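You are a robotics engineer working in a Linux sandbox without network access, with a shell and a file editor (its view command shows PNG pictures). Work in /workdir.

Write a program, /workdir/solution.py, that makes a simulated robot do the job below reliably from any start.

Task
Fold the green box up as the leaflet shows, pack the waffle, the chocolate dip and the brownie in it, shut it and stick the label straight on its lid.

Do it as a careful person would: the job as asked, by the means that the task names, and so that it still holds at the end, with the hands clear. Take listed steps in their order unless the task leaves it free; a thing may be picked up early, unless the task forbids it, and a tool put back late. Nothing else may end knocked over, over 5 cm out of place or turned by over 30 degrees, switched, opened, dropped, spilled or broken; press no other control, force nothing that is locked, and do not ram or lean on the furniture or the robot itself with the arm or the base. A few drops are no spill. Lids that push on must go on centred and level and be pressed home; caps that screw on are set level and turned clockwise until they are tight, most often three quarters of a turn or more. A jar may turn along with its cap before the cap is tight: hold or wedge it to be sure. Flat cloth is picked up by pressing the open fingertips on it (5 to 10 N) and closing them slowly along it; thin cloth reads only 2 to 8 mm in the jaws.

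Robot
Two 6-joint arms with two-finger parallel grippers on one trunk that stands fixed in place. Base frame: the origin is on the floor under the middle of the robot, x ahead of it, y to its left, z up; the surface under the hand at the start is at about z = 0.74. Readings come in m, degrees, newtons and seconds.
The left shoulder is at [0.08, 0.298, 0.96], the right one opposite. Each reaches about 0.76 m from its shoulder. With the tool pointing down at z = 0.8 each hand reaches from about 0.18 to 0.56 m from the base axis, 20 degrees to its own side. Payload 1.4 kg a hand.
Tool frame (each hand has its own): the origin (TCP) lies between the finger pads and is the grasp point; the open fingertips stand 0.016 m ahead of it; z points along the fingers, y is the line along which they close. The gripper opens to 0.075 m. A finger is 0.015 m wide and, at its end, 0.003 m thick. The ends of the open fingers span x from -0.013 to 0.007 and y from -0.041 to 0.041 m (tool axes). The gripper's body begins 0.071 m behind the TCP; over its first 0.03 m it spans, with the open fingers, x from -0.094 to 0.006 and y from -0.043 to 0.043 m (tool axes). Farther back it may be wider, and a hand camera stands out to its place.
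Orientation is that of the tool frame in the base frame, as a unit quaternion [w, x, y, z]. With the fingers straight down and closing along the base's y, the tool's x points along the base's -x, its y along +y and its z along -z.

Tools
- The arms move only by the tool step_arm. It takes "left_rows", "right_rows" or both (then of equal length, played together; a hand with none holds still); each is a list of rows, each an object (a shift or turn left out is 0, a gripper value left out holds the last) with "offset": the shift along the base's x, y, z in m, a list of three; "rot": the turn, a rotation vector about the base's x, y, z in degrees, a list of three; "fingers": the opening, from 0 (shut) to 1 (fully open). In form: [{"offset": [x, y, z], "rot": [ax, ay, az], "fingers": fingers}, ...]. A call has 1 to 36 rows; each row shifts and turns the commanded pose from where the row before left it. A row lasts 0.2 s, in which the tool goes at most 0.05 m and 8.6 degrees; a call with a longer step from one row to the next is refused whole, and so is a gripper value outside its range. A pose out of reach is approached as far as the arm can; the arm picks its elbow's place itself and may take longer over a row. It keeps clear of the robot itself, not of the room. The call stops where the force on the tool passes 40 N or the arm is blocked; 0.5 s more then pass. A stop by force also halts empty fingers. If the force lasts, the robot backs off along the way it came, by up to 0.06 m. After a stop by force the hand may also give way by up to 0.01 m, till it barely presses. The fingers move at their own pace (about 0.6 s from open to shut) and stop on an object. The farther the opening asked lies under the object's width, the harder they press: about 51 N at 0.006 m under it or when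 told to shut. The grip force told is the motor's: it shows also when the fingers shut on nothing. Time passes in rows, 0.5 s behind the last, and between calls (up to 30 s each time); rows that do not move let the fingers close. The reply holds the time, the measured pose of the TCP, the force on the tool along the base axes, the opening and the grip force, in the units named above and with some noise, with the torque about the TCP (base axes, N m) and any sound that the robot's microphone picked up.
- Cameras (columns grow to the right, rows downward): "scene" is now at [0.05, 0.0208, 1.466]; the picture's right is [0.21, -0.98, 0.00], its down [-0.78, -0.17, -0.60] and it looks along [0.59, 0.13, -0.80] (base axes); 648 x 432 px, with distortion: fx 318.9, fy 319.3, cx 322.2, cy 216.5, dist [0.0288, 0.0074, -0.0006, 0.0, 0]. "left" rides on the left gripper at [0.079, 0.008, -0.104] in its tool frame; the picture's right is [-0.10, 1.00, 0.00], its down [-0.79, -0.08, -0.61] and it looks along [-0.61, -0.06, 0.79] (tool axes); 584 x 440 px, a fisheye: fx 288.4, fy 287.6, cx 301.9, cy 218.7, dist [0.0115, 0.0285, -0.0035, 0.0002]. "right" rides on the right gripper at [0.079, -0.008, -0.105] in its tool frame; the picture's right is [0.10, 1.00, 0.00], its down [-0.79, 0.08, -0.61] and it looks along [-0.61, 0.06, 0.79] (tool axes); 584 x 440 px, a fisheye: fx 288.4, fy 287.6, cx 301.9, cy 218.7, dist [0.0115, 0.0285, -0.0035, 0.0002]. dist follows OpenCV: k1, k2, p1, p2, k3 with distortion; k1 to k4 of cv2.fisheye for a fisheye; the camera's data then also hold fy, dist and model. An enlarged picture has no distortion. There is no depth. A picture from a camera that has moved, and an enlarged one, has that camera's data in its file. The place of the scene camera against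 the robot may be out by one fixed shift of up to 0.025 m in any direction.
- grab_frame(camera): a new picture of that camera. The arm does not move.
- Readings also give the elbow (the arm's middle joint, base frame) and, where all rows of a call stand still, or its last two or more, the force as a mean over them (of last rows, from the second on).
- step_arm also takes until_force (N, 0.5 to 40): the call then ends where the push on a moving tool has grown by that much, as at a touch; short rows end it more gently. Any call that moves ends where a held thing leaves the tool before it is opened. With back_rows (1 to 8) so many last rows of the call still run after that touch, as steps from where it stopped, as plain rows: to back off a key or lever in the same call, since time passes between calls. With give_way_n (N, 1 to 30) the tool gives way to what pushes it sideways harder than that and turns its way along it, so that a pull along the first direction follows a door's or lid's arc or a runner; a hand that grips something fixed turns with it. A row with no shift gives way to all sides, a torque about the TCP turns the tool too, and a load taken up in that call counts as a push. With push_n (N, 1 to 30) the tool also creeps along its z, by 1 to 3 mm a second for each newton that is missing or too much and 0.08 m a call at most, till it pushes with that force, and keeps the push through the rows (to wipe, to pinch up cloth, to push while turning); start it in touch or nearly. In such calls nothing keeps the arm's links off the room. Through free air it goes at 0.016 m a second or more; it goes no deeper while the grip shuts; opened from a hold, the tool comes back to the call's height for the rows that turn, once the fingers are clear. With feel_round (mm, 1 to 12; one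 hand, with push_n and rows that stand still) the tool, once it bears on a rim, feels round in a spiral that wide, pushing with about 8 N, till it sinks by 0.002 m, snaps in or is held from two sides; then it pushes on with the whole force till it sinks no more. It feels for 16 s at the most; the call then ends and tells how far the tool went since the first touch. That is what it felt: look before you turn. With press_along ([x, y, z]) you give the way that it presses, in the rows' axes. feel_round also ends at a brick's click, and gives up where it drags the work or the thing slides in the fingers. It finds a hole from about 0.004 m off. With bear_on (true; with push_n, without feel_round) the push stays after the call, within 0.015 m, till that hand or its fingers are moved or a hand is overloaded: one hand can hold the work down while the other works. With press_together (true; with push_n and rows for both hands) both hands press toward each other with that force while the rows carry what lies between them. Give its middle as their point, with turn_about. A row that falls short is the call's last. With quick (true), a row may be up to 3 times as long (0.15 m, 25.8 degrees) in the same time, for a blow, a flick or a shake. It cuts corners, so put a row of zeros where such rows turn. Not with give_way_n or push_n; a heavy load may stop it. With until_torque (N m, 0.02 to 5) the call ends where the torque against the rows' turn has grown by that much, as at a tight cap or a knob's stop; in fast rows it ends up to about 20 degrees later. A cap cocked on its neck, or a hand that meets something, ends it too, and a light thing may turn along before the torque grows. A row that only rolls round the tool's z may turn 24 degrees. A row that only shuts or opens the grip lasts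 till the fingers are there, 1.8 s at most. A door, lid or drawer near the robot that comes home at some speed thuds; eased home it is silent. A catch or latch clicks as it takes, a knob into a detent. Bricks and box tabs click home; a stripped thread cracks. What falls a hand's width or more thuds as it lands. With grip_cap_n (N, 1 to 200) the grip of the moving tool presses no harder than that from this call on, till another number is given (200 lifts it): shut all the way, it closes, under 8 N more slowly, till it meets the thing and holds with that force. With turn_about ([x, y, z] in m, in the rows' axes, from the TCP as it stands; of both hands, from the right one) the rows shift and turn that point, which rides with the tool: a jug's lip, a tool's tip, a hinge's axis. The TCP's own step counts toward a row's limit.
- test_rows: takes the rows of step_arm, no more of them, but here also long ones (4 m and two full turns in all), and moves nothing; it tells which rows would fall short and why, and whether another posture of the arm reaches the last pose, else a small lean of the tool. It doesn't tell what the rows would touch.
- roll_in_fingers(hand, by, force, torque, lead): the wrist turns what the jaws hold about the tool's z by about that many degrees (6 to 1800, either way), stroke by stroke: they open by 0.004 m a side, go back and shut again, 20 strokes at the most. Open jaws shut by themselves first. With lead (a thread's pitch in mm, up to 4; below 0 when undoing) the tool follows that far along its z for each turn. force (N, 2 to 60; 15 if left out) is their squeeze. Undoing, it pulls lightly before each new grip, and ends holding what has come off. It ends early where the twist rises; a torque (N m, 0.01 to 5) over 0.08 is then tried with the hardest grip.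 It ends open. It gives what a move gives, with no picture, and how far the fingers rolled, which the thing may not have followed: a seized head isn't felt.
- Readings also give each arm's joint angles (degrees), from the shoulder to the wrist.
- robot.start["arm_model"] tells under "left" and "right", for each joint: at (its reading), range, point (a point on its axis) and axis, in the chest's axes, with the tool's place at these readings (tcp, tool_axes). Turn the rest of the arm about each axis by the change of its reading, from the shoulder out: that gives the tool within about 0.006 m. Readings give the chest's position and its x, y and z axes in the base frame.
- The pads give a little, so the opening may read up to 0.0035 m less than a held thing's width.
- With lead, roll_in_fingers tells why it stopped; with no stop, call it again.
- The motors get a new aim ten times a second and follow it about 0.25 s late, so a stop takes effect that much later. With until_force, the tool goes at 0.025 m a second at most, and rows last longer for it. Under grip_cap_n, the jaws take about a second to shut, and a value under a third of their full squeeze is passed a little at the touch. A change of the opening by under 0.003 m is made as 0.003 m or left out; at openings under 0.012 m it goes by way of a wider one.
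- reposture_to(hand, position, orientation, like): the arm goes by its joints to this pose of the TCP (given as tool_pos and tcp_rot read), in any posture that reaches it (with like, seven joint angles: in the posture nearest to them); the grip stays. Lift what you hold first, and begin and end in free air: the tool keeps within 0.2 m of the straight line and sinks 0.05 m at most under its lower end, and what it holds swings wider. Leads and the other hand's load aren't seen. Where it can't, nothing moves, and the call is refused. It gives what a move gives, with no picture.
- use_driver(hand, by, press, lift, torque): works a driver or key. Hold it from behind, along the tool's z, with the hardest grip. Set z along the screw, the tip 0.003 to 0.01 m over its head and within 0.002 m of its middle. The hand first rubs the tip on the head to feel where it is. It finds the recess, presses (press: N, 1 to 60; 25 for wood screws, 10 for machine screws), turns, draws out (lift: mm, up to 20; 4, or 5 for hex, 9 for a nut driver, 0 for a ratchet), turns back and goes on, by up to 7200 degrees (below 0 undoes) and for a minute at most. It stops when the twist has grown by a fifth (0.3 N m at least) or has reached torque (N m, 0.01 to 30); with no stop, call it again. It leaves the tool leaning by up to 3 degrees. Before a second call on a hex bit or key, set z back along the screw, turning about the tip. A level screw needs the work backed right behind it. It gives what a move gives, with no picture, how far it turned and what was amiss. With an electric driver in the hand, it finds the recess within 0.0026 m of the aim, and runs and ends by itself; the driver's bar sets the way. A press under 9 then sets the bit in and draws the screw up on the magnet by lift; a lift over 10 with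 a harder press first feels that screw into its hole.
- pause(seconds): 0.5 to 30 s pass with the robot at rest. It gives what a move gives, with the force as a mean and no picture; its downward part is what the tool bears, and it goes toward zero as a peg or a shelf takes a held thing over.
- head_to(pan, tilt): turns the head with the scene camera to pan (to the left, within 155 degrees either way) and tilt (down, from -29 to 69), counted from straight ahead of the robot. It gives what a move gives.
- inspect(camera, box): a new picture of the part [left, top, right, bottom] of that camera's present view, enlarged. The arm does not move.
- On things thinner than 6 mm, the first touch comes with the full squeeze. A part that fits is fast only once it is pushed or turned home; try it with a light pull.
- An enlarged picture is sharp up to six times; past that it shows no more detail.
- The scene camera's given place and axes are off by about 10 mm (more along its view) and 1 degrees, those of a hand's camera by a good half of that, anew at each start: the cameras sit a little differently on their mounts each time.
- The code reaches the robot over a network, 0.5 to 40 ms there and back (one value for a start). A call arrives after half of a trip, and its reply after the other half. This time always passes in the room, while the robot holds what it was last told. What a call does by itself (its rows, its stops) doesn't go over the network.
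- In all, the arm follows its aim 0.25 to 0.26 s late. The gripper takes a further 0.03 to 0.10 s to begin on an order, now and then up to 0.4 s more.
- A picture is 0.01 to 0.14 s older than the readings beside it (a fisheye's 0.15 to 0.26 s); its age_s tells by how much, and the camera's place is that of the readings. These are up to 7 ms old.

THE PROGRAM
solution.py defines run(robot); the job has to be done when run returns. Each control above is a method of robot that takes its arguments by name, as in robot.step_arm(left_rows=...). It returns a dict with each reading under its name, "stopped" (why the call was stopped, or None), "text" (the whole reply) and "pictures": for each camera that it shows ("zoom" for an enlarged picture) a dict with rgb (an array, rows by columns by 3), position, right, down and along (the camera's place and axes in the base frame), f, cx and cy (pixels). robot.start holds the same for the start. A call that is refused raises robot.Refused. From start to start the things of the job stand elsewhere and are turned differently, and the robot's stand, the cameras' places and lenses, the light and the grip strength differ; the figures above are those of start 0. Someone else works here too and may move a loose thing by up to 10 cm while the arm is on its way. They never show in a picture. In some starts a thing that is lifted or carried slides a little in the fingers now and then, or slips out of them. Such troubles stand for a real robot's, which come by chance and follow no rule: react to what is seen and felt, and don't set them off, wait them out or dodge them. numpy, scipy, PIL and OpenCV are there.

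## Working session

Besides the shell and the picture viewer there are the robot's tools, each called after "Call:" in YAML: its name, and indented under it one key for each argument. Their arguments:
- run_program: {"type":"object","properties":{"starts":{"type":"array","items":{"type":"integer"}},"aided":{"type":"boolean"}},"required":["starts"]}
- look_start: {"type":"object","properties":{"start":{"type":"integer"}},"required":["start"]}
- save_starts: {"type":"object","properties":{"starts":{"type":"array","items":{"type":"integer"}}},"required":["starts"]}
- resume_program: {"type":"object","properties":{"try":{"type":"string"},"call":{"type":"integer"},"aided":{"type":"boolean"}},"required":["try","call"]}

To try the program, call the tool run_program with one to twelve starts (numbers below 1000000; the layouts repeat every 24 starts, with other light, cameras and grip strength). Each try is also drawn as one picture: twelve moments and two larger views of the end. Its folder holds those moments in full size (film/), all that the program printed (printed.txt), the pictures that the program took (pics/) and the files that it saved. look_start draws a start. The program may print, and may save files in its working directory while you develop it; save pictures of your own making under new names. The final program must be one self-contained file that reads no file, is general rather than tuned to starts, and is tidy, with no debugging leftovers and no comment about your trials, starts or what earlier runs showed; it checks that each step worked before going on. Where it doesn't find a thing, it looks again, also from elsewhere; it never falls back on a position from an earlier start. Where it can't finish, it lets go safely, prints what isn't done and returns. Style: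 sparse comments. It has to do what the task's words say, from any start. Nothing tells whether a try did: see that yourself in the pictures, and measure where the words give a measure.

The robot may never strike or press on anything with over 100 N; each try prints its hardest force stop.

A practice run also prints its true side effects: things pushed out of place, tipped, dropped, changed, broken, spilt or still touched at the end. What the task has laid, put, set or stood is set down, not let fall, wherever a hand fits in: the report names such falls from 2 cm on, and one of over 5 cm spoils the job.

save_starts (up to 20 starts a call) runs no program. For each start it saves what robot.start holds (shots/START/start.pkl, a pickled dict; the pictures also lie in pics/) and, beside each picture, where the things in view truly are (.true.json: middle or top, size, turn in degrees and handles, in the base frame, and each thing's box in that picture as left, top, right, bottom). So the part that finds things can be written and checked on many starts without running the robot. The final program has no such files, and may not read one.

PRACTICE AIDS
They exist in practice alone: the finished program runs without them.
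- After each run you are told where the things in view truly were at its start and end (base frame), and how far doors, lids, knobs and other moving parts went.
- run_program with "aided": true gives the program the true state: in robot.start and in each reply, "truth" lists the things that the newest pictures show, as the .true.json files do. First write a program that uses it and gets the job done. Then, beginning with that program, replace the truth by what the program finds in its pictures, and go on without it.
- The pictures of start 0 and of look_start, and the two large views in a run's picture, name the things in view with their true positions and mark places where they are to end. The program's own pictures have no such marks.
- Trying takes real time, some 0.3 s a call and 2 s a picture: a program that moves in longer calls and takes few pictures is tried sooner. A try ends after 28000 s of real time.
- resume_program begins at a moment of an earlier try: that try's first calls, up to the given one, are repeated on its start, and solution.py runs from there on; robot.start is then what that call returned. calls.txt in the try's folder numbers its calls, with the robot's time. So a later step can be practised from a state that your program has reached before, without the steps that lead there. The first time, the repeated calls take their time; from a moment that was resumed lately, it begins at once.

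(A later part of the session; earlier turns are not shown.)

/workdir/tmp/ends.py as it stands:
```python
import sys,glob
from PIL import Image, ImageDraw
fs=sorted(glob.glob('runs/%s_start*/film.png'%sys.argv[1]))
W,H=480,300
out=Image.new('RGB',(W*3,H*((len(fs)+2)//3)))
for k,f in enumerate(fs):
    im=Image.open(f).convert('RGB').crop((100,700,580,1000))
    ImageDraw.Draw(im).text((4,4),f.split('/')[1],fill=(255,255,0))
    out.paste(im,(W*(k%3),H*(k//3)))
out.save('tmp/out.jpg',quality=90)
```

Call:
run_program:
  starts: [181,182,191,192,193,194,195,196,197,198,199,200]
  aided: true

```text
start 181: the program ran to its end; ended at 1345 s after 850 calls; force stops 0; side effects: none; picture: runs/097_start181/film.png
truly, at the start (base frame, m): green box middle [0.551, 0.025, 0.741], turned 59.0 degrees; waffle middle [0.537, 0.402, 0.749], turned -91.0 degrees; green box inside top [0.547, 0.027, 0.743], turned 59.0 degrees; chocolate dip middle [0.41, 0.321, 0.748], turned 25.0 degrees; brownie middle [0.736, 0.359, 0.748], turned -4.0 degrees; label middle [0.44, -0.296, 0.815], turned -92.0 degrees; label feeder middle [0.478, -0.297, 0.777], turned -92.0 degrees; green box left inner wall middle [0.441, -0.156, 0.741], turned to 0.0 degrees (shut 90.0, open 0.0); green box left wall top middle [0.46, -0.125, 0.741], turned to 0.0 degrees (shut 90.0, open 0.0); green box left outer wall middle [0.479, -0.093, 0.741], turned to 0.0 degrees (shut 90.0, open 0.0); green box left front ear middle [0.565, -0.133, 0.741], turned to -0.0 degrees (shut 90.0, open 0.0); green box left back ear middle [0.404, -0.036, 0.741], turned to 0.0 degrees (shut 90.0, open 0.0); green box right lid wing middle [0.449, 0.223, 0.741], turned to 0.0 degrees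 (shut 90.0, open 0.0)
truly, at the end (base frame, m): brownie middle [0.415, 0.053, 0.751], turned -92.0 degrees; label middle [0.432, 0.001, 0.809], turned -91.0 degrees; label feeder middle [0.478, -0.297, 0.777], turned -92.0 degrees; green box left wall top middle [0.437, 0.118, 0.81], turned to 88.1 degrees (shut 90.0, open 0.0); green box left outer wall middle [0.437, 0.122, 0.776], turned to 89.6 degrees (shut 90.0, open 0.0)
truly, parts that move: green box left inner wall turns from 90 (shut) to 0 (open) degrees: 0 at the start, -0.2 to 109.4 on the way, 91.3 at the end; green box left wall top turns from 90 (shut) to 0 (open) degrees: 0 at the start, -0.1 to 99.3 on the way, 88.1 at the end; green box left outer wall turns from 90 (shut) to 0 (open) degrees: 0 at the start, -0.1 to 90.4 on the way, 89.6 at the end; green box left front ear turns from 90 (shut) to 0 (open) degrees: -0 at the start, -78.9 to 172 on the way, 89.5 at the end; green box left back ear turns from 90 (shut) to 0 (open) degrees: 0 at the start, 0 to 172 on the way, 89.5 at the end; green box right lid wing turns from 90 (shut) to 0 (open) degrees: 0 at the start, 0 to 170.8 on the way, 89.2 at the end; green box tuck flap turns from 90 (shut) to 0 (open) degrees: -0 at the start, -0 to 138.1 on the way, 88.5 at the end; green box left lid wing turns from 90 (shut) to 0 (open) degrees: 0 at the start, -1.2 to 167.5 on the way, 89.1 at the end

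start 182: the program ran to its end; ended at 1125 s after 708 calls; force stops 0; side effects: none; picture: runs/097_start182/film.png
truly, at the start (base frame, m): green box middle [0.504, -0.05, 0.741], turned 31.0 degrees; waffle middle [0.531, 0.29, 0.749], turned 174.0 degrees; green box inside top [0.502, -0.047, 0.743], turned 31.0 degrees; chocolate dip middle [0.48, 0.394, 0.748], turned -39.0 degrees; brownie middle [0.372, 0.419, 0.748], turned 159.0 degrees; label middle [0.413, -0.37, 0.815], turned -90.0 degrees; green box tuck flap middle [0.36, 0.19, 0.741], turned to -0.0 degrees (shut 90.0, open 0.0); label feeder middle [0.451, -0.37, 0.777], turned -90.0 degrees; green box lid middle [0.406, 0.112, 0.741], turned to -0.0 degrees (shut 90.0, open 0.0); green box right lid wing middle [0.506, 0.173, 0.741], turned to 0.0 degrees (shut 90.0, open 0.0); green box left lid wing middle [0.305, 0.052, 0.741], turned to 0.0 degrees (shut 90.0, open 0.0); green box back wall middle [0.455, 0.032, 0.741], turned to -0.0 degrees (shut 90.0, open 0.0); green box right back ear middle [0.565, 0.097, 0.741], turned to 0.0 degrees (shut 90.0, open 0.0); green box left inner wall middle [0.323, -0.159, 0.741], turned to 0.0 degrees (shut 90.0, open 0.0); green box left front ear middle [0.443, -0.197, 0.741], turned to -0.0 degrees (shut 90.0, open 0.0); green box left back ear middle [0.346, -0.035, 0.741], turned to 0.0 degrees (shut 90.0, open 0.0)
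truly, at the end (base frame, m): brownie middle [0.413, 0.064, 0.751], turned 89.0 degrees; label middle [0.441, 0.008, 0.809], turned -93.0 degrees; label feeder middle [0.451, -0.37, 0.777], turned -90.0 degrees; green box left wall top middle [0.434, 0.131, 0.81], turned to 85.7 degrees (shut 90.0, open 0.0)
truly, parts that move: green box tuck flap turns from 90 (shut) to 0 (open) degrees: -0 at the start, -0 to 133 on the way, 88.5 at the end; green box lid turns from 90 (shut) to 0 (open) degrees: -0 at the start, -5.9 to 91.1 on the way, 91.1 at the end; green box right lid wing turns from 90 (shut) to 0 (open) degrees: 0 at the start, -1.5 to 171.8 on the way, 89.1 at the end; green box left lid wing turns from 90 (shut) to 0 (open) degrees: 0 at the start, -1.5 to 169.4 on the way, 89.1 at the end; green box back wall turns from 90 (shut) to 0 (open) degrees: -0 at the start, -0 to 92.2 on the way, 91.1 at the end; green box right back ear turns from 90 (shut) to 0 (open) degrees: 0 at the start, 0 to 172 on the way, 89.6 at the end; green box left inner wall turns from 90 (shut) to 0 (open) degrees: 0 at the start, 0 to 113 on the way, 93.7 at the end; green box left front ear turns from 90 (shut) to 0 (open) degrees: -0 at the start, -78.9 to 172 on the way, 89.5 at the end

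start 191: the program ran to its end; ended at 1462 s after 922 calls; force stops 1, the hardest at 40 N; side effects: none; picture: runs/097_start191/film.png
truly, at the start (base frame, m): green box middle [0.541, -0.011, 0.741], turned 115.0 degrees; waffle middle [0.723, 0.314, 0.749], turned 55.0 degrees; green box inside top [0.537, -0.013, 0.743], turned 115.0 degrees; chocolate dip middle [0.428, 0.489, 0.748], turned 120.0 degrees; brownie middle [0.464, 0.333, 0.748], turned 28.0 degrees; label middle [0.384, -0.311, 0.815], turned -74.0 degrees; green box right inner wall middle [0.453, 0.181, 0.741], turned to 0.0 degrees (shut 90.0, open 0.0); green box right wall top middle [0.468, 0.148, 0.741], turned to 0.0 degrees (shut 90.0, open 0.0); green box right back ear middle [0.402, 0.065, 0.741], turned to 0.0 degrees (shut 90.0, open 0.0); green box right outer wall middle [0.484, 0.114, 0.741], turned to 0.0 degrees (shut 90.0, open 0.0); green box tuck flap middle [0.287, -0.128, 0.741], turned to -0.0 degrees (shut 90.0, open 0.0); green box lid middle [0.369, -0.09, 0.741], turned to -0.0 degrees (shut 90.0, open 0.0); green box right lid wing middle [0.319, 0.016, 0.741], turned to 0.0 degrees (shut 90.0, open 0.0); green box right front ear middle [0.574, 0.144, 0.741], turned to -0.0 degrees (shut 90.0, open 0.0); green box back wall middle [0.454, -0.051, 0.741], turned to -0.0 degrees (shut 90.0, open 0.0); green box left lid wing middle [0.417, -0.197, 0.741], turned to 0.0 degrees (shut 90.0, open 0.0)
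truly, at the end (base frame, m): brownie middle [0.432, 0.066, 0.751], turned -87.0 degrees; label middle [0.458, 0.018, 0.809], turned -89.0 degrees; label feeder middle [0.421, -0.3, 0.777], turned -74.0 degrees; green box left wall top middle [0.447, 0.137, 0.81], turned to 87.0 degrees (shut 90.0, open 0.0); green box left outer wall middle [0.447, 0.14, 0.776], turned to 89.6 degrees (shut 90.0, open 0.0); green box left inner wall middle [0.447, 0.133, 0.776], turned to 92.4 degrees (shut 90.0, open 0.0); green box left lid wing middle [0.448, 0.129, 0.782], turned to 89.7 degrees (shut 90.0, open 0.0)
truly, parts that move: green box right inner wall turns from 90 (shut) to 0 (open) degrees: 0 at the start, -0.3 to 110.5 on the way, 91.8 at the end; green box right wall top turns from 90 (shut) to 0 (open) degrees: 0 at the start, -0.2 to 99.1 on the way, 87.6 at the end; green box right back ear turns from 90 (shut) to 0 (open) degrees: 0 at the start, 0 to 172 on the way, 89.6 at the end; green box right outer wall turns from 90 (shut) to 0 (open) degrees: 0 at the start, -0.1 to 90.5 on the way, 89.6 at the end; green box tuck flap turns from 90 (shut) to 0 (open) degrees: -0 at the start, -0 to 136.5 on the way, 88.6 at the end; green box lid turns from 90 (shut) to 0 (open) degrees: -0 at the start, -5.1 to 91.1 on the way, 91.1 at the end; green box right lid wing turns from 90 (shut) to 0 (open) degrees: 0 at the start, -3.2 to 166.8 on the way, 89.1 at the end; green box right front ear turns from 90 (shut) to 0 (open) degrees: -0 at the start, -78.9 to 172 on the way, 89.5 at the end

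start 192: the program ran to its end; ended at 1228 s after 751 calls; force stops 0; side effects: none; picture: runs/097_start192/film.png
truly, at the start (base frame, m): green box middle [0.432, 0.085, 0.741], turned -76.0 degrees; waffle middle [0.457, 0.403, 0.749], turned 129.0 degrees; green box inside top [0.435, 0.086, 0.743], turned -76.0 degrees; chocolate dip middle [0.32, 0.573, 0.748], turned -28.0 degrees; brownie middle [0.336, 0.398, 0.748], turned 170.0 degrees; label middle [0.402, -0.283, 0.815], turned -84.0 degrees; label feeder middle [0.439, -0.279, 0.777], turned -84.0 degrees; green box right inner wall middle [0.485, -0.119, 0.741], turned to 0.0 degrees (shut 90.0, open 0.0); green box right front ear middle [0.372, -0.062, 0.741], turned to -0.0 degrees (shut 90.0, open 0.0); green box right wall top middle [0.475, -0.084, 0.741], turned to 0.0 degrees (shut 90.0, open 0.0); green box right outer wall middle [0.466, -0.048, 0.741], turned to 0.0 degrees (shut 90.0, open 0.0); green box left inner wall middle [0.379, 0.29, 0.741], turned to 0.0 degrees (shut 90.0, open 0.0); green box left wall top middle [0.388, 0.255, 0.741], turned to 0.0 degrees (shut 90.0, open 0.0)
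truly, at the end (base frame, m): label middle [0.425, -0.012, 0.809], turned -93.0 degrees; label feeder middle [0.439, -0.279, 0.777], turned -84.0 degrees; green box left wall top middle [0.432, 0.11, 0.81], turned to 87.1 degrees (shut 90.0, open 0.0)
truly, parts that move: green box right inner wall turns from 90 (shut) to 0 (open) degrees: 0 at the start, 0 to 109.7 on the way, 90.8 at the end; green box right front ear turns from 90 (shut) to 0 (open) degrees: -0 at the start, -78.9 to 172 on the way, 89.5 at the end; green box right wall top turns from 90 (shut) to 0 (open) degrees: 0 at the start, -0.1 to 98.6 on the way, 88.6 at the end; green box right outer wall turns from 90 (shut) to 0 (open) degrees: 0 at the start, 0 to 91 on the way, 89.6 at the end; green box left inner wall turns from 90 (shut) to 0 (open) degrees: 0 at the start, 0 to 107.7 on the way, 92.2 at the end; green box left wall top turns from 90 (shut) to 0 (open) degrees: 0 at the start, 0 to 99.2 on the way, 87.1 at the end; green box left front ear turns from 90 (shut) to 0 (open) degrees: -0 at the start, -78.9 to 172 on the way, 89.5 at the end; green box left outer wall turns from 90 (shut) to 0 (open) degrees: 0 at the start, -0.2 to 90.5 on the way, 89.6 at the end

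start 193: the program ran to its end; ended at 1137 s after 737 calls; force stops 0; side effects: none; picture: runs/097_start193/film.png
truly, at the start (base frame, m): green box middle [0.412, 0.06, 0.741], turned -147.0 degrees; waffle middle [0.518, 0.432, 0.749], turned 133.0 degrees; green box inside top [0.414, 0.056, 0.743], turned -147.0 degrees; chocolate dip middle [0.34, 0.303, 0.748], turned 6.0 degrees; brownie middle [0.26, 0.512, 0.748], turned -56.0 degrees; label middle [0.467, -0.302, 0.815], turned -122.0 degrees; label feeder middle [0.499, -0.322, 0.777], turned -122.0 degrees; green box left front ear middle [0.468, 0.208, 0.741], turned to -0.0 degrees (shut 90.0, open 0.0); green box front wall middle [0.36, 0.14, 0.741], turned to 0.0 degrees (shut 90.0, open 0.0); green box right lid wing middle [0.415, -0.164, 0.741], turned to 0.0 degrees (shut 90.0, open 0.0); green box right front ear middle [0.254, 0.07, 0.741], turned to -0.0 degrees (shut 90.0, open 0.0); green box right back ear middle [0.355, -0.088, 0.741], turned to 0.0 degrees (shut 90.0, open 0.0); green box left outer wall middle [0.528, 0.134, 0.741], turned to 0.0 degrees (shut 90.0, open 0.0); green box left wall top middle [0.559, 0.154, 0.741], turned to 0.0 degrees (shut 90.0, open 0.0); green box left inner wall middle [0.59, 0.174, 0.741], turned to 0.0 degrees (shut 90.0, open 0.0); green box tuck flap middle [0.562, -0.176, 0.741], turned to -0.0 degrees (shut 90.0, open 0.0)
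truly, at the end (base frame, m): brownie middle [0.409, 0.054, 0.751], turned -88.0 degrees; label middle [0.427, 0.003, 0.809], turned -88.0 degrees; label feeder middle [0.499, -0.322, 0.777], turned -122.0 degrees; green box left wall top middle [0.425, 0.122, 0.81], turned to 89.2 degrees (shut 90.0, open 0.0); green box left outer wall middle [0.425, 0.126, 0.776], turned to 89.6 degrees (shut 90.0, open 0.0)
truly, parts that move: green box left front ear turns from 90 (shut) to 0 (open) degrees: -0 at the start, -78.9 to 172 on the way, 89.5 at the end; green box front wall turns from 90 (shut) to 0 (open) degrees: 0 at the start, 0 to 162.1 on the way, 89.2 at the end; green box right lid wing turns from 90 (shut) to 0 (open) degrees: 0 at the start, -1.5 to 171.5 on the way, 89.1 at the end; green box right front ear turns from 90 (shut) to 0 (open) degrees: -0 at the start, -78.9 to 172 on the way, 89.5 at the end; green box right back ear turns from 90 (shut) to 0 (open) degrees: 0 at the start, 0 to 172 on the way, 89.6 at the end; green box left outer wall turns from 90 (shut) to 0 (open) degrees: 0 at the start, -0.2 to 90.5 on the way, 89.6 at the end; green box left wall top turns from 90 (shut) to 0 (open) degrees: 0 at the start, 0 to 99.3 on the way, 89.2 at the end; green box left inner wall turns from 90 (shut) to 0 (open) degrees: 0 at the start, 0 to 111.1 on the way, 90.2 at the end

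start 194: the program ran to its end; ended at 1404 s after 901 calls; force stops 0; side effects: none; picture: runs/097_start194/film.png
truly, at the start (base frame, m): green box middle [0.404, -0.057, 0.741], turned -89.0 degrees; waffle middle [0.737, 0.215, 0.749], turned 39.0 degrees; green box inside top [0.408, -0.057, 0.743], turned -89.0 degrees; chocolate dip middle [0.379, 0.241, 0.748], turned -14.0 degrees; brownie middle [0.619, 0.247, 0.748], turned 58.0 degrees; label middle [0.387, -0.423, 0.815], turned -121.0 degrees; green box right front ear middle [0.312, -0.186, 0.741], turned to -0.0 degrees (shut 90.0, open 0.0); green box front wall middle [0.309, -0.058, 0.741], turned to 0.0 degrees (shut 90.0, open 0.0); green box right outer wall middle [0.406, -0.194, 0.741], turned to 0.0 degrees (shut 90.0, open 0.0); green box right wall top middle [0.407, -0.232, 0.741], turned to 0.0 degrees (shut 90.0, open 0.0); green box right inner wall middle [0.407, -0.268, 0.741], turned to 0.0 degrees (shut 90.0, open 0.0); green box left front ear middle [0.308, 0.069, 0.741], turned to -0.0 degrees (shut 90.0, open 0.0); green box right back ear middle [0.5, -0.183, 0.741], turned to 0.0 degrees (shut 90.0, open 0.0); green box back wall middle [0.5, -0.055, 0.741], turned to -0.0 degrees (shut 90.0, open 0.0); green box left outer wall middle [0.402, 0.081, 0.741], turned to 0.0 degrees (shut 90.0, open 0.0); green box left wall top middle [0.401, 0.118, 0.741], turned to 0.0 degrees (shut 90.0, open 0.0)
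truly, at the end (base frame, m): brownie middle [0.413, 0.048, 0.751], turned 87.0 degrees; label middle [0.426, -0.009, 0.809], turned -93.0 degrees; label feeder middle [0.42, -0.442, 0.777], turned -121.0 degrees; green box left wall top middle [0.436, 0.111, 0.81], turned to 89.9 degrees (shut 90.0, open 0.0)
truly, parts that move: green box right front ear turns from 90 (shut) to 0 (open) degrees: -0 at the start, -78.9 to 172 on the way, 89.5 at the end; green box front wall turns from 90 (shut) to 0 (open) degrees: 0 at the start, 0 to 162 on the way, 89.2 at the end; green box right outer wall turns from 90 (shut) to 0 (open) degrees: 0 at the start, 0 to 90.8 on the way, 89.6 at the end; green box right wall top turns from 90 (shut) to 0 (open) degrees: 0 at the start, 0 to 98.3 on the way, 88.8 at the end; green box right inner wall turns from 90 (shut) to 0 (open) degrees: 0 at the start, 0 to 111.3 on the way, 90.6 at the end; green box left front ear turns from 90 (shut) to 0 (open) degrees: -0 at the start, -78.9 to 172 on the way, 89.5 at the end; green box right back ear turns from 90 (shut) to 0 (open) degrees: 0 at the start, 0 to 172 on the way, 89.6 at the end; green box back wall turns from 90 (shut) to 0 (open) degrees: -0 at the start, -0 to 92.2 on the way, 91.1 at the end

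start 195: the program ran to its end; ended at 1295 s after 829 calls; force stops 0; side effects: none; picture: runs/097_start195/film.png
truly, at the start (base frame, m): green box middle [0.322, 0.001, 0.741], turned -81.0 degrees; waffle middle [0.607, 0.261, 0.749], turned -84.0 degrees; green box inside top [0.326, 0.002, 0.743], turned -81.0 degrees; chocolate dip middle [0.375, 0.326, 0.748], turned -84.0 degrees; brownie middle [0.274, 0.312, 0.748], turned 22.0 degrees; label middle [0.316, -0.376, 0.815], turned -101.0 degrees; green box front wall middle [0.228, -0.014, 0.741], turned to 0.0 degrees (shut 90.0, open 0.0); green box right front ear middle [0.249, -0.139, 0.741], turned to -0.0 degrees (shut 90.0, open 0.0); green box right outer wall middle [0.344, -0.134, 0.741], turned to 0.0 degrees (shut 90.0, open 0.0); green box right wall top middle [0.35, -0.171, 0.741], turned to 0.0 degrees (shut 90.0, open 0.0); green box back wall middle [0.417, 0.016, 0.741], turned to -0.0 degrees (shut 90.0, open 0.0); green box left front ear middle [0.209, 0.112, 0.741], turned to -0.0 degrees (shut 90.0, open 0.0); green box right back ear middle [0.435, -0.11, 0.741], turned to 0.0 degrees (shut 90.0, open 0.0); green box right inner wall middle [0.356, -0.208, 0.741], turned to 0.0 degrees (shut 90.0, open 0.0); green box left outer wall middle [0.301, 0.137, 0.741], turned to 0.0 degrees (shut 90.0, open 0.0); green box left inner wall middle [0.289, 0.21, 0.741], turned to 0.0 degrees (shut 90.0, open 0.0)
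truly, at the end (base frame, m): brownie middle [0.405, 0.051, 0.751], turned -89.0 degrees; label middle [0.421, -0.004, 0.809], turned -88.0 degrees; label feeder middle [0.354, -0.383, 0.777], turned -101.0 degrees; green box left wall top middle [0.423, 0.118, 0.81], turned to 89.4 degrees (shut 90.0, open 0.0); green box left outer wall middle [0.423, 0.121, 0.776], turned to 89.6 degrees (shut 90.0, open 0.0)
truly, parts that move: green box front wall turns from 90 (shut) to 0 (open) degrees: 0 at the start, 0 to 162.1 on the way, 89.2 at the end; green box right front ear turns from 90 (shut) to 0 (open) degrees: -0 at the start, -78.9 to 172 on the way, 89.5 at the end; green box right outer wall turns from 90 (shut) to 0 (open) degrees: 0 at the start, 0 to 91.2 on the way, 89.6 at the end; green box right wall top turns from 90 (shut) to 0 (open) degrees: 0 at the start, 0 to 89.7 on the way, 85.9 at the end; green box back wall turns from 90 (shut) to 0 (open) degrees: -0 at the start, -0 to 92.2 on the way, 91.1 at the end; green box left front ear turns from 90 (shut) to 0 (open) degrees: -0 at the start, -78.9 to 172 on the way, 89.5 at the end; green box right back ear turns from 90 (shut) to 0 (open) degrees: 0 at the start, 0 to 172 on the way, 89.6 at the end; green box right inner wall turns from 90 (shut) to 0 (open) degrees: 0 at the start, 0 to 115.4 on the way, 93.5 at the end

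start 196: the program ran to its end; ended at 1273 s after 823 calls; force stops 0; side effects: none; picture: runs/097_start196/film.png
truly, at the start (base frame, m): green box middle [0.465, -0.068, 0.741], turned -49.0 degrees; waffle middle [0.615, 0.276, 0.749], turned -153.0 degrees; green box inside top [0.468, -0.066, 0.743], turned -49.0 degrees; chocolate dip middle [0.406, 0.312, 0.748], turned 69.0 degrees; brownie middle [0.42, 0.2, 0.748], turned 177.0 degrees; label middle [0.491, -0.455, 0.815], turned -99.0 degrees; green box front wall middle [0.393, -0.13, 0.741], turned to 0.0 degrees (shut 90.0, open 0.0); green box right front ear middle [0.477, -0.226, 0.741], turned to -0.0 degrees (shut 90.0, open 0.0); green box left front ear middle [0.31, -0.033, 0.741], turned to -0.0 degrees (shut 90.0, open 0.0); green box right outer wall middle [0.555, -0.172, 0.741], turned to 0.0 degrees (shut 90.0, open 0.0); green box left outer wall middle [0.375, 0.036, 0.741], turned to 0.0 degrees (shut 90.0, open 0.0); green box right wall top middle [0.579, -0.201, 0.741], turned to 0.0 degrees (shut 90.0, open 0.0); green box left wall top middle [0.351, 0.064, 0.741], turned to 0.0 degrees (shut 90.0, open 0.0); green box back wall middle [0.537, -0.006, 0.741], turned to -0.0 degrees (shut 90.0, open 0.0); green box right inner wall middle [0.603, -0.229, 0.741], turned to 0.0 degrees (shut 90.0, open 0.0); green box left inner wall middle [0.327, 0.092, 0.741], turned to 0.0 degrees (shut 90.0, open 0.0)
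truly, at the end (base frame, m): brownie middle [0.405, 0.055, 0.751], turned 93.0 degrees; label middle [0.427, 0.005, 0.809], turned -89.0 degrees; label feeder middle [0.528, -0.461, 0.777], turned -99.0 degrees; green box left wall top middle [0.421, 0.124, 0.81], turned to 87.1 degrees (shut 90.0, open 0.0); green box left outer wall middle [0.421, 0.127, 0.776], turned to 89.6 degrees (shut 90.0, open 0.0)
truly, parts that move: green box front wall turns from 90 (shut) to 0 (open) degrees: 0 at the start, 0 to 162.1 on the way, 89.2 at the end; green box right front ear turns from 90 (shut) to 0 (open) degrees: -0 at the start, -78.9 to 172 on the way, 89.5 at the end; green box left front ear turns from 90 (shut) to 0 (open) degrees: -0 at the start, -78.9 to 172 on the way, 89.5 at the end; green box right outer wall turns from 90 (shut) to 0 (open) degrees: 0 at the start, 0 to 91.2 on the way, 89.6 at the end; green box left outer wall turns from 90 (shut) to 0 (open) degrees: 0 at the start, -0.2 to 90.5 on the way, 89.6 at the end; green box right wall top turns from 90 (shut) to 0 (open) degrees: 0 at the start, 0 to 94.6 on the way, 88.3 at the end; green box left wall top turns from 90 (shut) to 0 (open) degrees: 0 at the start, -0.3 to 99.1 on the way, 87.1 at the end; green box back wall turns from 90 (shut) to 0 (open) degrees: -0 at the start, -0 to 92.2 on the way, 91.1 at the end

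start 197: the program ran to its end; ended at 1173 s after 722 calls; force stops 0; side effects: none; picture: runs/097_start197/film.png
truly, at the start (base frame, m): green box middle [0.42, 0.042, 0.741], turned -87.0 degrees; waffle middle [0.511, 0.356, 0.749], turned 88.0 degrees; green box inside top [0.424, 0.042, 0.743], turned -87.0 degrees; chocolate dip middle [0.608, 0.376, 0.748], turned 37.0 degrees; brownie middle [0.407, 0.443, 0.748], turned 129.0 degrees; label middle [0.521, -0.252, 0.815], turned -119.0 degrees; label feeder middle [0.554, -0.271, 0.777], turned -119.0 degrees; green box right inner wall middle [0.43, -0.169, 0.741], turned to 0.0 degrees (shut 90.0, open 0.0); green box right wall top middle [0.429, -0.133, 0.741], turned to 0.0 degrees (shut 90.0, open 0.0); green box right front ear middle [0.332, -0.09, 0.741], turned to -0.0 degrees (shut 90.0, open 0.0); green box right outer wall middle [0.427, -0.095, 0.741], turned to 0.0 degrees (shut 90.0, open 0.0); green box left inner wall middle [0.409, 0.253, 0.741], turned to 0.0 degrees (shut 90.0, open 0.0); green box left wall top middle [0.411, 0.217, 0.741], turned to 0.0 degrees (shut 90.0, open 0.0); green box left front ear middle [0.319, 0.165, 0.741], turned to -0.0 degrees (shut 90.0, open 0.0); green box right back ear middle [0.52, -0.081, 0.741], turned to 0.0 degrees (shut 90.0, open 0.0)
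truly, at the end (base frame, m): brownie middle [0.425, 0.044, 0.751], turned 89.0 degrees; label middle [0.445, -0.01, 0.809], turned -92.0 degrees; label feeder middle [0.554, -0.271, 0.777], turned -119.0 degrees; green box left wall top middle [0.444, 0.111, 0.81], turned to 87.2 degrees (shut 90.0, open 0.0)
truly, parts that move: green box right inner wall turns from 90 (shut) to 0 (open) degrees: 0 at the start, -0.5 to 112.1 on the way, 90.8 at the end; green box right wall top turns from 90 (shut) to 0 (open) degrees: 0 at the start, -0.1 to 90 on the way, 88.6 at the end; green box right front ear turns from 90 (shut) to 0 (open) degrees: -0 at the start, -78.9 to 172 on the way, 89.5 at the end; green box right outer wall turns from 90 (shut) to 0 (open) degrees: 0 at the start, 0 to 91.7 on the way, 89.6 at the end; green box left inner wall turns from 90 (shut) to 0 (open) degrees: 0 at the start, 0 to 111.3 on the way, 92.2 at the end; green box left wall top turns from 90 (shut) to 0 (open) degrees: 0 at the start, -0.2 to 98.8 on the way, 87.2 at the end; green box left front ear turns from 90 (shut) to 0 (open) degrees: -0 at the start, -78.9 to 172 on the way, 89.5 at the end; green box right back ear turns from 90 (shut) to 0 (open) degrees: 0 at the start, 0 to 172 on the way, 89.6 at the end

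start 198: the program ran to its end; ended at 1266 s after 789 calls; force stops 1, the hardest at 40 N; side effects: none; picture: runs/097_start198/film.png
truly, at the start (base frame, m): green box middle [0.464, 0.207, 0.741], turned 160.0 degrees; waffle middle [0.487, 0.477, 0.749], turned 83.0 degrees; green box inside top [0.463, 0.203, 0.743], turned 160.0 degrees; chocolate dip middle [0.34, 0.428, 0.748], turned -86.0 degrees; brownie middle [0.276, 0.526, 0.748], turned -27.0 degrees; label middle [0.31, -0.199, 0.815], turned -95.0 degrees; green box right lid wing middle [0.289, 0.069, 0.741], turned to 0.0 degrees (shut 90.0, open 0.0); green box lid middle [0.399, 0.029, 0.741], turned to -0.0 degrees (shut 90.0, open 0.0); green box right back ear middle [0.312, 0.162, 0.741], turned to 0.0 degrees (shut 90.0, open 0.0); green box tuck flap middle [0.368, -0.056, 0.741], turned to -0.0 degrees (shut 90.0, open 0.0); green box right inner wall middle [0.266, 0.28, 0.741], turned to 0.0 degrees (shut 90.0, open 0.0); green box right wall top middle [0.3, 0.267, 0.741], turned to 0.0 degrees (shut 90.0, open 0.0); green box right outer wall middle [0.335, 0.254, 0.741], turned to 0.0 degrees (shut 90.0, open 0.0); green box back wall middle [0.432, 0.117, 0.741], turned to -0.0 degrees (shut 90.0, open 0.0); green box right front ear middle [0.377, 0.339, 0.741], turned to -0.0 degrees (shut 90.0, open 0.0); label feeder middle [0.348, -0.202, 0.777], turned -95.0 degrees
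truly, at the end (base frame, m): green box middle [0.447, 0.025, 0.741], turned -91.0 degrees; label middle [0.448, -0.002, 0.809], turned -92.0 degrees; label feeder middle [0.348, -0.202, 0.777], turned -95.0 degrees; green box left wall top middle [0.449, 0.125, 0.81], turned to 88.1 degrees (shut 90.0, open 0.0)
truly, parts that move: green box right lid wing turns from 90 (shut) to 0 (open) degrees: 0 at the start, -0.7 to 168.4 on the way, 89.1 at the end; green box lid turns from 90 (shut) to 0 (open) degrees: -0 at the start, -5.3 to 91.1 on the way, 91.1 at the end; green box right back ear turns from 90 (shut) to 0 (open) degrees: 0 at the start, 0 to 172 on the way, 89.5 at the end; green box tuck flap turns from 90 (shut) to 0 (open) degrees: -0 at the start, -0 to 135.7 on the way, 88.6 at the end; green box right inner wall turns from 90 (shut) to 0 (open) degrees: 0 at the start, -0.8 to 107.8 on the way, 90.7 at the end; green box right wall top turns from 90 (shut) to 0 (open) degrees: 0 at the start, -0.2 to 99.2 on the way, 88.7 at the end; green box right outer wall turns from 90 (shut) to 0 (open) degrees: 0 at the start, 0 to 90.5 on the way, 89.6 at the end; green box back wall turns from 90 (shut) to 0 (open) degrees: -0 at the start, -0 to 92.2 on the way, 91.1 at the end

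start 199: the program ran to its end; ended at 1351 s after 839 calls; force stops 0; side effects: none; picture: runs/097_start199/film.png
truly, at the start (base frame, m): green box middle [0.425, 0.117, 0.741], turned -94.0 degrees; waffle middle [0.759, 0.313, 0.749], turned 55.0 degrees; green box inside top [0.429, 0.117, 0.743], turned -94.0 degrees; chocolate dip middle [0.424, 0.485, 0.748], turned -162.0 degrees; brownie middle [0.576, 0.411, 0.748], turned 15.0 degrees; label middle [0.537, -0.223, 0.815], turned -90.0 degrees; green box right front ear middle [0.323, -0.004, 0.741], turned to -0.0 degrees (shut 90.0, open 0.0); green box front wall middle [0.33, 0.124, 0.741], turned to 0.0 degrees (shut 90.0, open 0.0); green box right outer wall middle [0.416, -0.02, 0.741], turned to 0.0 degrees (shut 90.0, open 0.0); green box right wall top middle [0.414, -0.057, 0.741], turned to 0.0 degrees (shut 90.0, open 0.0); green box right inner wall middle [0.412, -0.094, 0.741], turned to 0.0 degrees (shut 90.0, open 0.0); green box left front ear middle [0.34, 0.251, 0.741], turned to -0.0 degrees (shut 90.0, open 0.0); green box right back ear middle [0.511, -0.016, 0.741], turned to 0.0 degrees (shut 90.0, open 0.0); green box left wall top middle [0.437, 0.292, 0.741], turned to 0.0 degrees (shut 90.0, open 0.0); green box left outer wall middle [0.434, 0.255, 0.741], turned to 0.0 degrees (shut 90.0, open 0.0); green box left inner wall middle [0.439, 0.329, 0.741], turned to 0.0 degrees (shut 90.0, open 0.0)
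truly, at the end (base frame, m): brownie middle [0.416, 0.055, 0.751], turned -87.0 degrees; label middle [0.44, 0.0, 0.809], turned -87.0 degrees; green box left wall top middle [0.433, 0.122, 0.81], turned to 81.8 degrees (shut 90.0, open 0.0)
truly, parts that move: green box right front ear turns from 90 (shut) to 0 (open) degrees: -0 at the start, -78.9 to 172 on the way, 89.5 at the end; green box front wall turns from 90 (shut) to 0 (open) degrees: 0 at the start, 0 to 162.1 on the way, 89.2 at the end; green box right outer wall turns from 90 (shut) to 0 (open) degrees: 0 at the start, 0 to 90.5 on the way, 89.6 at the end; green box right wall top turns from 90 (shut) to 0 (open) degrees: 0 at the start, -0.1 to 99.1 on the way, 88.4 at the end; green box right inner wall turns from 90 (shut) to 0 (open) degrees: 0 at the start, -0.3 to 110.6 on the way, 91 at the end; green box left front ear turns from 90 (shut) to 0 (open) degrees: -0 at the start, -78.9 to 172 on the way, 89.6 at the end; green box right back ear turns from 90 (shut) to 0 (open) degrees: 0 at the start, 0 to 172 on the way, 89.6 at the end; green box left wall top turns from 90 (shut) to 0 (open) degrees: 0 at the start, -0.2 to 99.4 on the way, 81.8 at the end

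start 200: the program ran to its end; ended at 1200 s after 752 calls; force stops 0; side effects: none; picture: runs/097_start200/film.png
truly, at the start (base frame, m): green box middle [0.393, -0.035, 0.741], turned -96.0 degrees; waffle middle [0.613, 0.253, 0.749], turned 59.0 degrees; green box inside top [0.397, -0.035, 0.743], turned -96.0 degrees; chocolate dip middle [0.513, 0.387, 0.748], turned 101.0 degrees; brownie middle [0.4, 0.296, 0.748], turned 111.0 degrees; label middle [0.363, -0.458, 0.815], turned -65.0 degrees; green box right front ear middle [0.286, -0.151, 0.741], turned to -0.0 degrees (shut 90.0, open 0.0); green box front wall middle [0.299, -0.024, 0.741], turned to 0.0 degrees (shut 90.0, open 0.0); green box right outer wall middle [0.379, -0.171, 0.741], turned to 0.0 degrees (shut 90.0, open 0.0); green box right wall top middle [0.375, -0.208, 0.741], turned to 0.0 degrees (shut 90.0, open 0.0); green box right inner wall middle [0.371, -0.245, 0.741], turned to 0.0 degrees (shut 90.0, open 0.0); green box right back ear middle [0.473, -0.172, 0.741], turned to 0.0 degrees (shut 90.0, open 0.0); green box back wall middle [0.488, -0.045, 0.741], turned to -0.0 degrees (shut 90.0, open 0.0); green box left front ear middle [0.313, 0.102, 0.741], turned to -0.0 degrees (shut 90.0, open 0.0); green box left outer wall middle [0.408, 0.102, 0.741], turned to 0.0 degrees (shut 90.0, open 0.0); green box left wall top middle [0.412, 0.139, 0.741], turned to 0.0 degrees (shut 90.0, open 0.0)
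truly, at the end (base frame, m): brownie middle [0.434, 0.063, 0.751], turned 98.0 degrees; label middle [0.468, 0.011, 0.809], turned -84.0 degrees; label feeder middle [0.398, -0.441, 0.777], turned -65.0 degrees; green box left wall top middle [0.445, 0.129, 0.81], turned to 89.4 degrees (shut 90.0, open 0.0); green box left outer wall middle [0.444, 0.132, 0.776], turned to 89.6 degrees (shut 90.0, open 0.0)
truly, parts that move: green box right front ear turns from 90 (shut) to 0 (open) degrees: -0 at the start, -78.9 to 172 on the way, 89.5 at the end; green box front wall turns from 90 (shut) to 0 (open) degrees: 0 at the start, 0 to 162.1 on the way, 89.2 at the end; green box right outer wall turns from 90 (shut) to 0 (open) degrees: 0 at the start, 0 to 90.5 on the way, 89.6 at the end; green box right wall top turns from 90 (shut) to 0 (open) degrees: 0 at the start, 0 to 99.1 on the way, 88.5 at the end; green box right inner wall turns from 90 (shut) to 0 (open) degrees: 0 at the start, 0 to 109.2 on the way, 90.9 at the end; green box right back ear turns from 90 (shut) to 0 (open) degrees: 0 at the start, 0 to 172 on the way, 89.6 at the end; green box back wall turns from 90 (shut) to 0 (open) degrees: -0 at the start, -0 to 91.1 on the way, 91.1 at the end; green box left front ear turns from 90 (shut) to 0 (open) degrees: -0 at the start, -78.9 to 172 on the way, 89.5 at the end
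```

```bash
cd /workdir && cp final_092.py solution.py; grep -E "TROUBLE|GAVE UP|Traceback|trying|STOPPED|DONE" runs/097_start*/log.txt | grep -v "left the tool" | grep -v "trying stopped" | cut -c10-170
```

```text
start181/log.txt:[849] DONE
start182/log.txt:[707] DONE
start191/log.txt:[94] STOPPED stopped in row 3 (left hand): the force on the tool passed its limit at 40 N (the readings are from after the stop); the commanded 
start191/log.txt:[921] DONE
start192/log.txt:[750] DONE
start193/log.txt:[736] DONE
start194/log.txt:[900] DONE
start195/log.txt:[828] DONE
start196/log.txt:[822] DONE
start197/log.txt:[721] DONE
start198/log.txt:[181] STOPPED stopped in row 5 (right hand): the force on the tool passed its limit at 40 N (the readings are from after the stop); the commande
start198/log.txt:[788] DONE
start199/log.txt:[838] DONE
start200/log.txt:[751] DONE
```

```bash
cd /workdir && cmp solution.py final_092.py && echo same; python3 tmp/ends.py 097; for d in runs/097_start*; do echo ${d: -3} $(grep -E "\] (end|things) " $d/log.txt | cut -d' ' -f2- | cut -c1-150); done
```

```text
same
181 end things b[415, 53, 751],-92,t0 l[432, 1, 809],-91,t2
182 end box [0.433, 0.031, 0.741] -91 tilt 0 | tL=86 things b[413, 64, 751],89,t0 l[441, 8, 809],-93,t2
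191 end things b[432, 66, 751],-87,t0 l[458, 18, 809],-89,t2
192 end box [0.431, 0.01, 0.741] -91 tilt 0 | feL=90 tL=87 things w[462, 18, 752],-90,t0 l[425, -12, 809],-93,t2
193 end things b[409, 54, 751],-88,t0 l[427, 3, 809],-88,t2
194 end things b[413, 48, 751],87,t0 l[426, -9, 809],-93,t2
195 end things b[405, 51, 751],-89,t0 l[421, -4, 809],-88,t2
196 end things b[405, 55, 751],93,t0 l[427, 5, 809],-89,t2
197 end things b[425, 44, 751],89,t0 l[445, -10, 809],-92,t2
198 end box [0.447, 0.025, 0.741] -91 tilt 0 | tL=88 things l[448, -2, 809],-92,t2
199 end things b[416, 55, 751],-87,t0 l[440, 0, 809],-87,t2
200 end things b[434, 63, 751],98,t0 l[468, 11, 809],-84,t2
```

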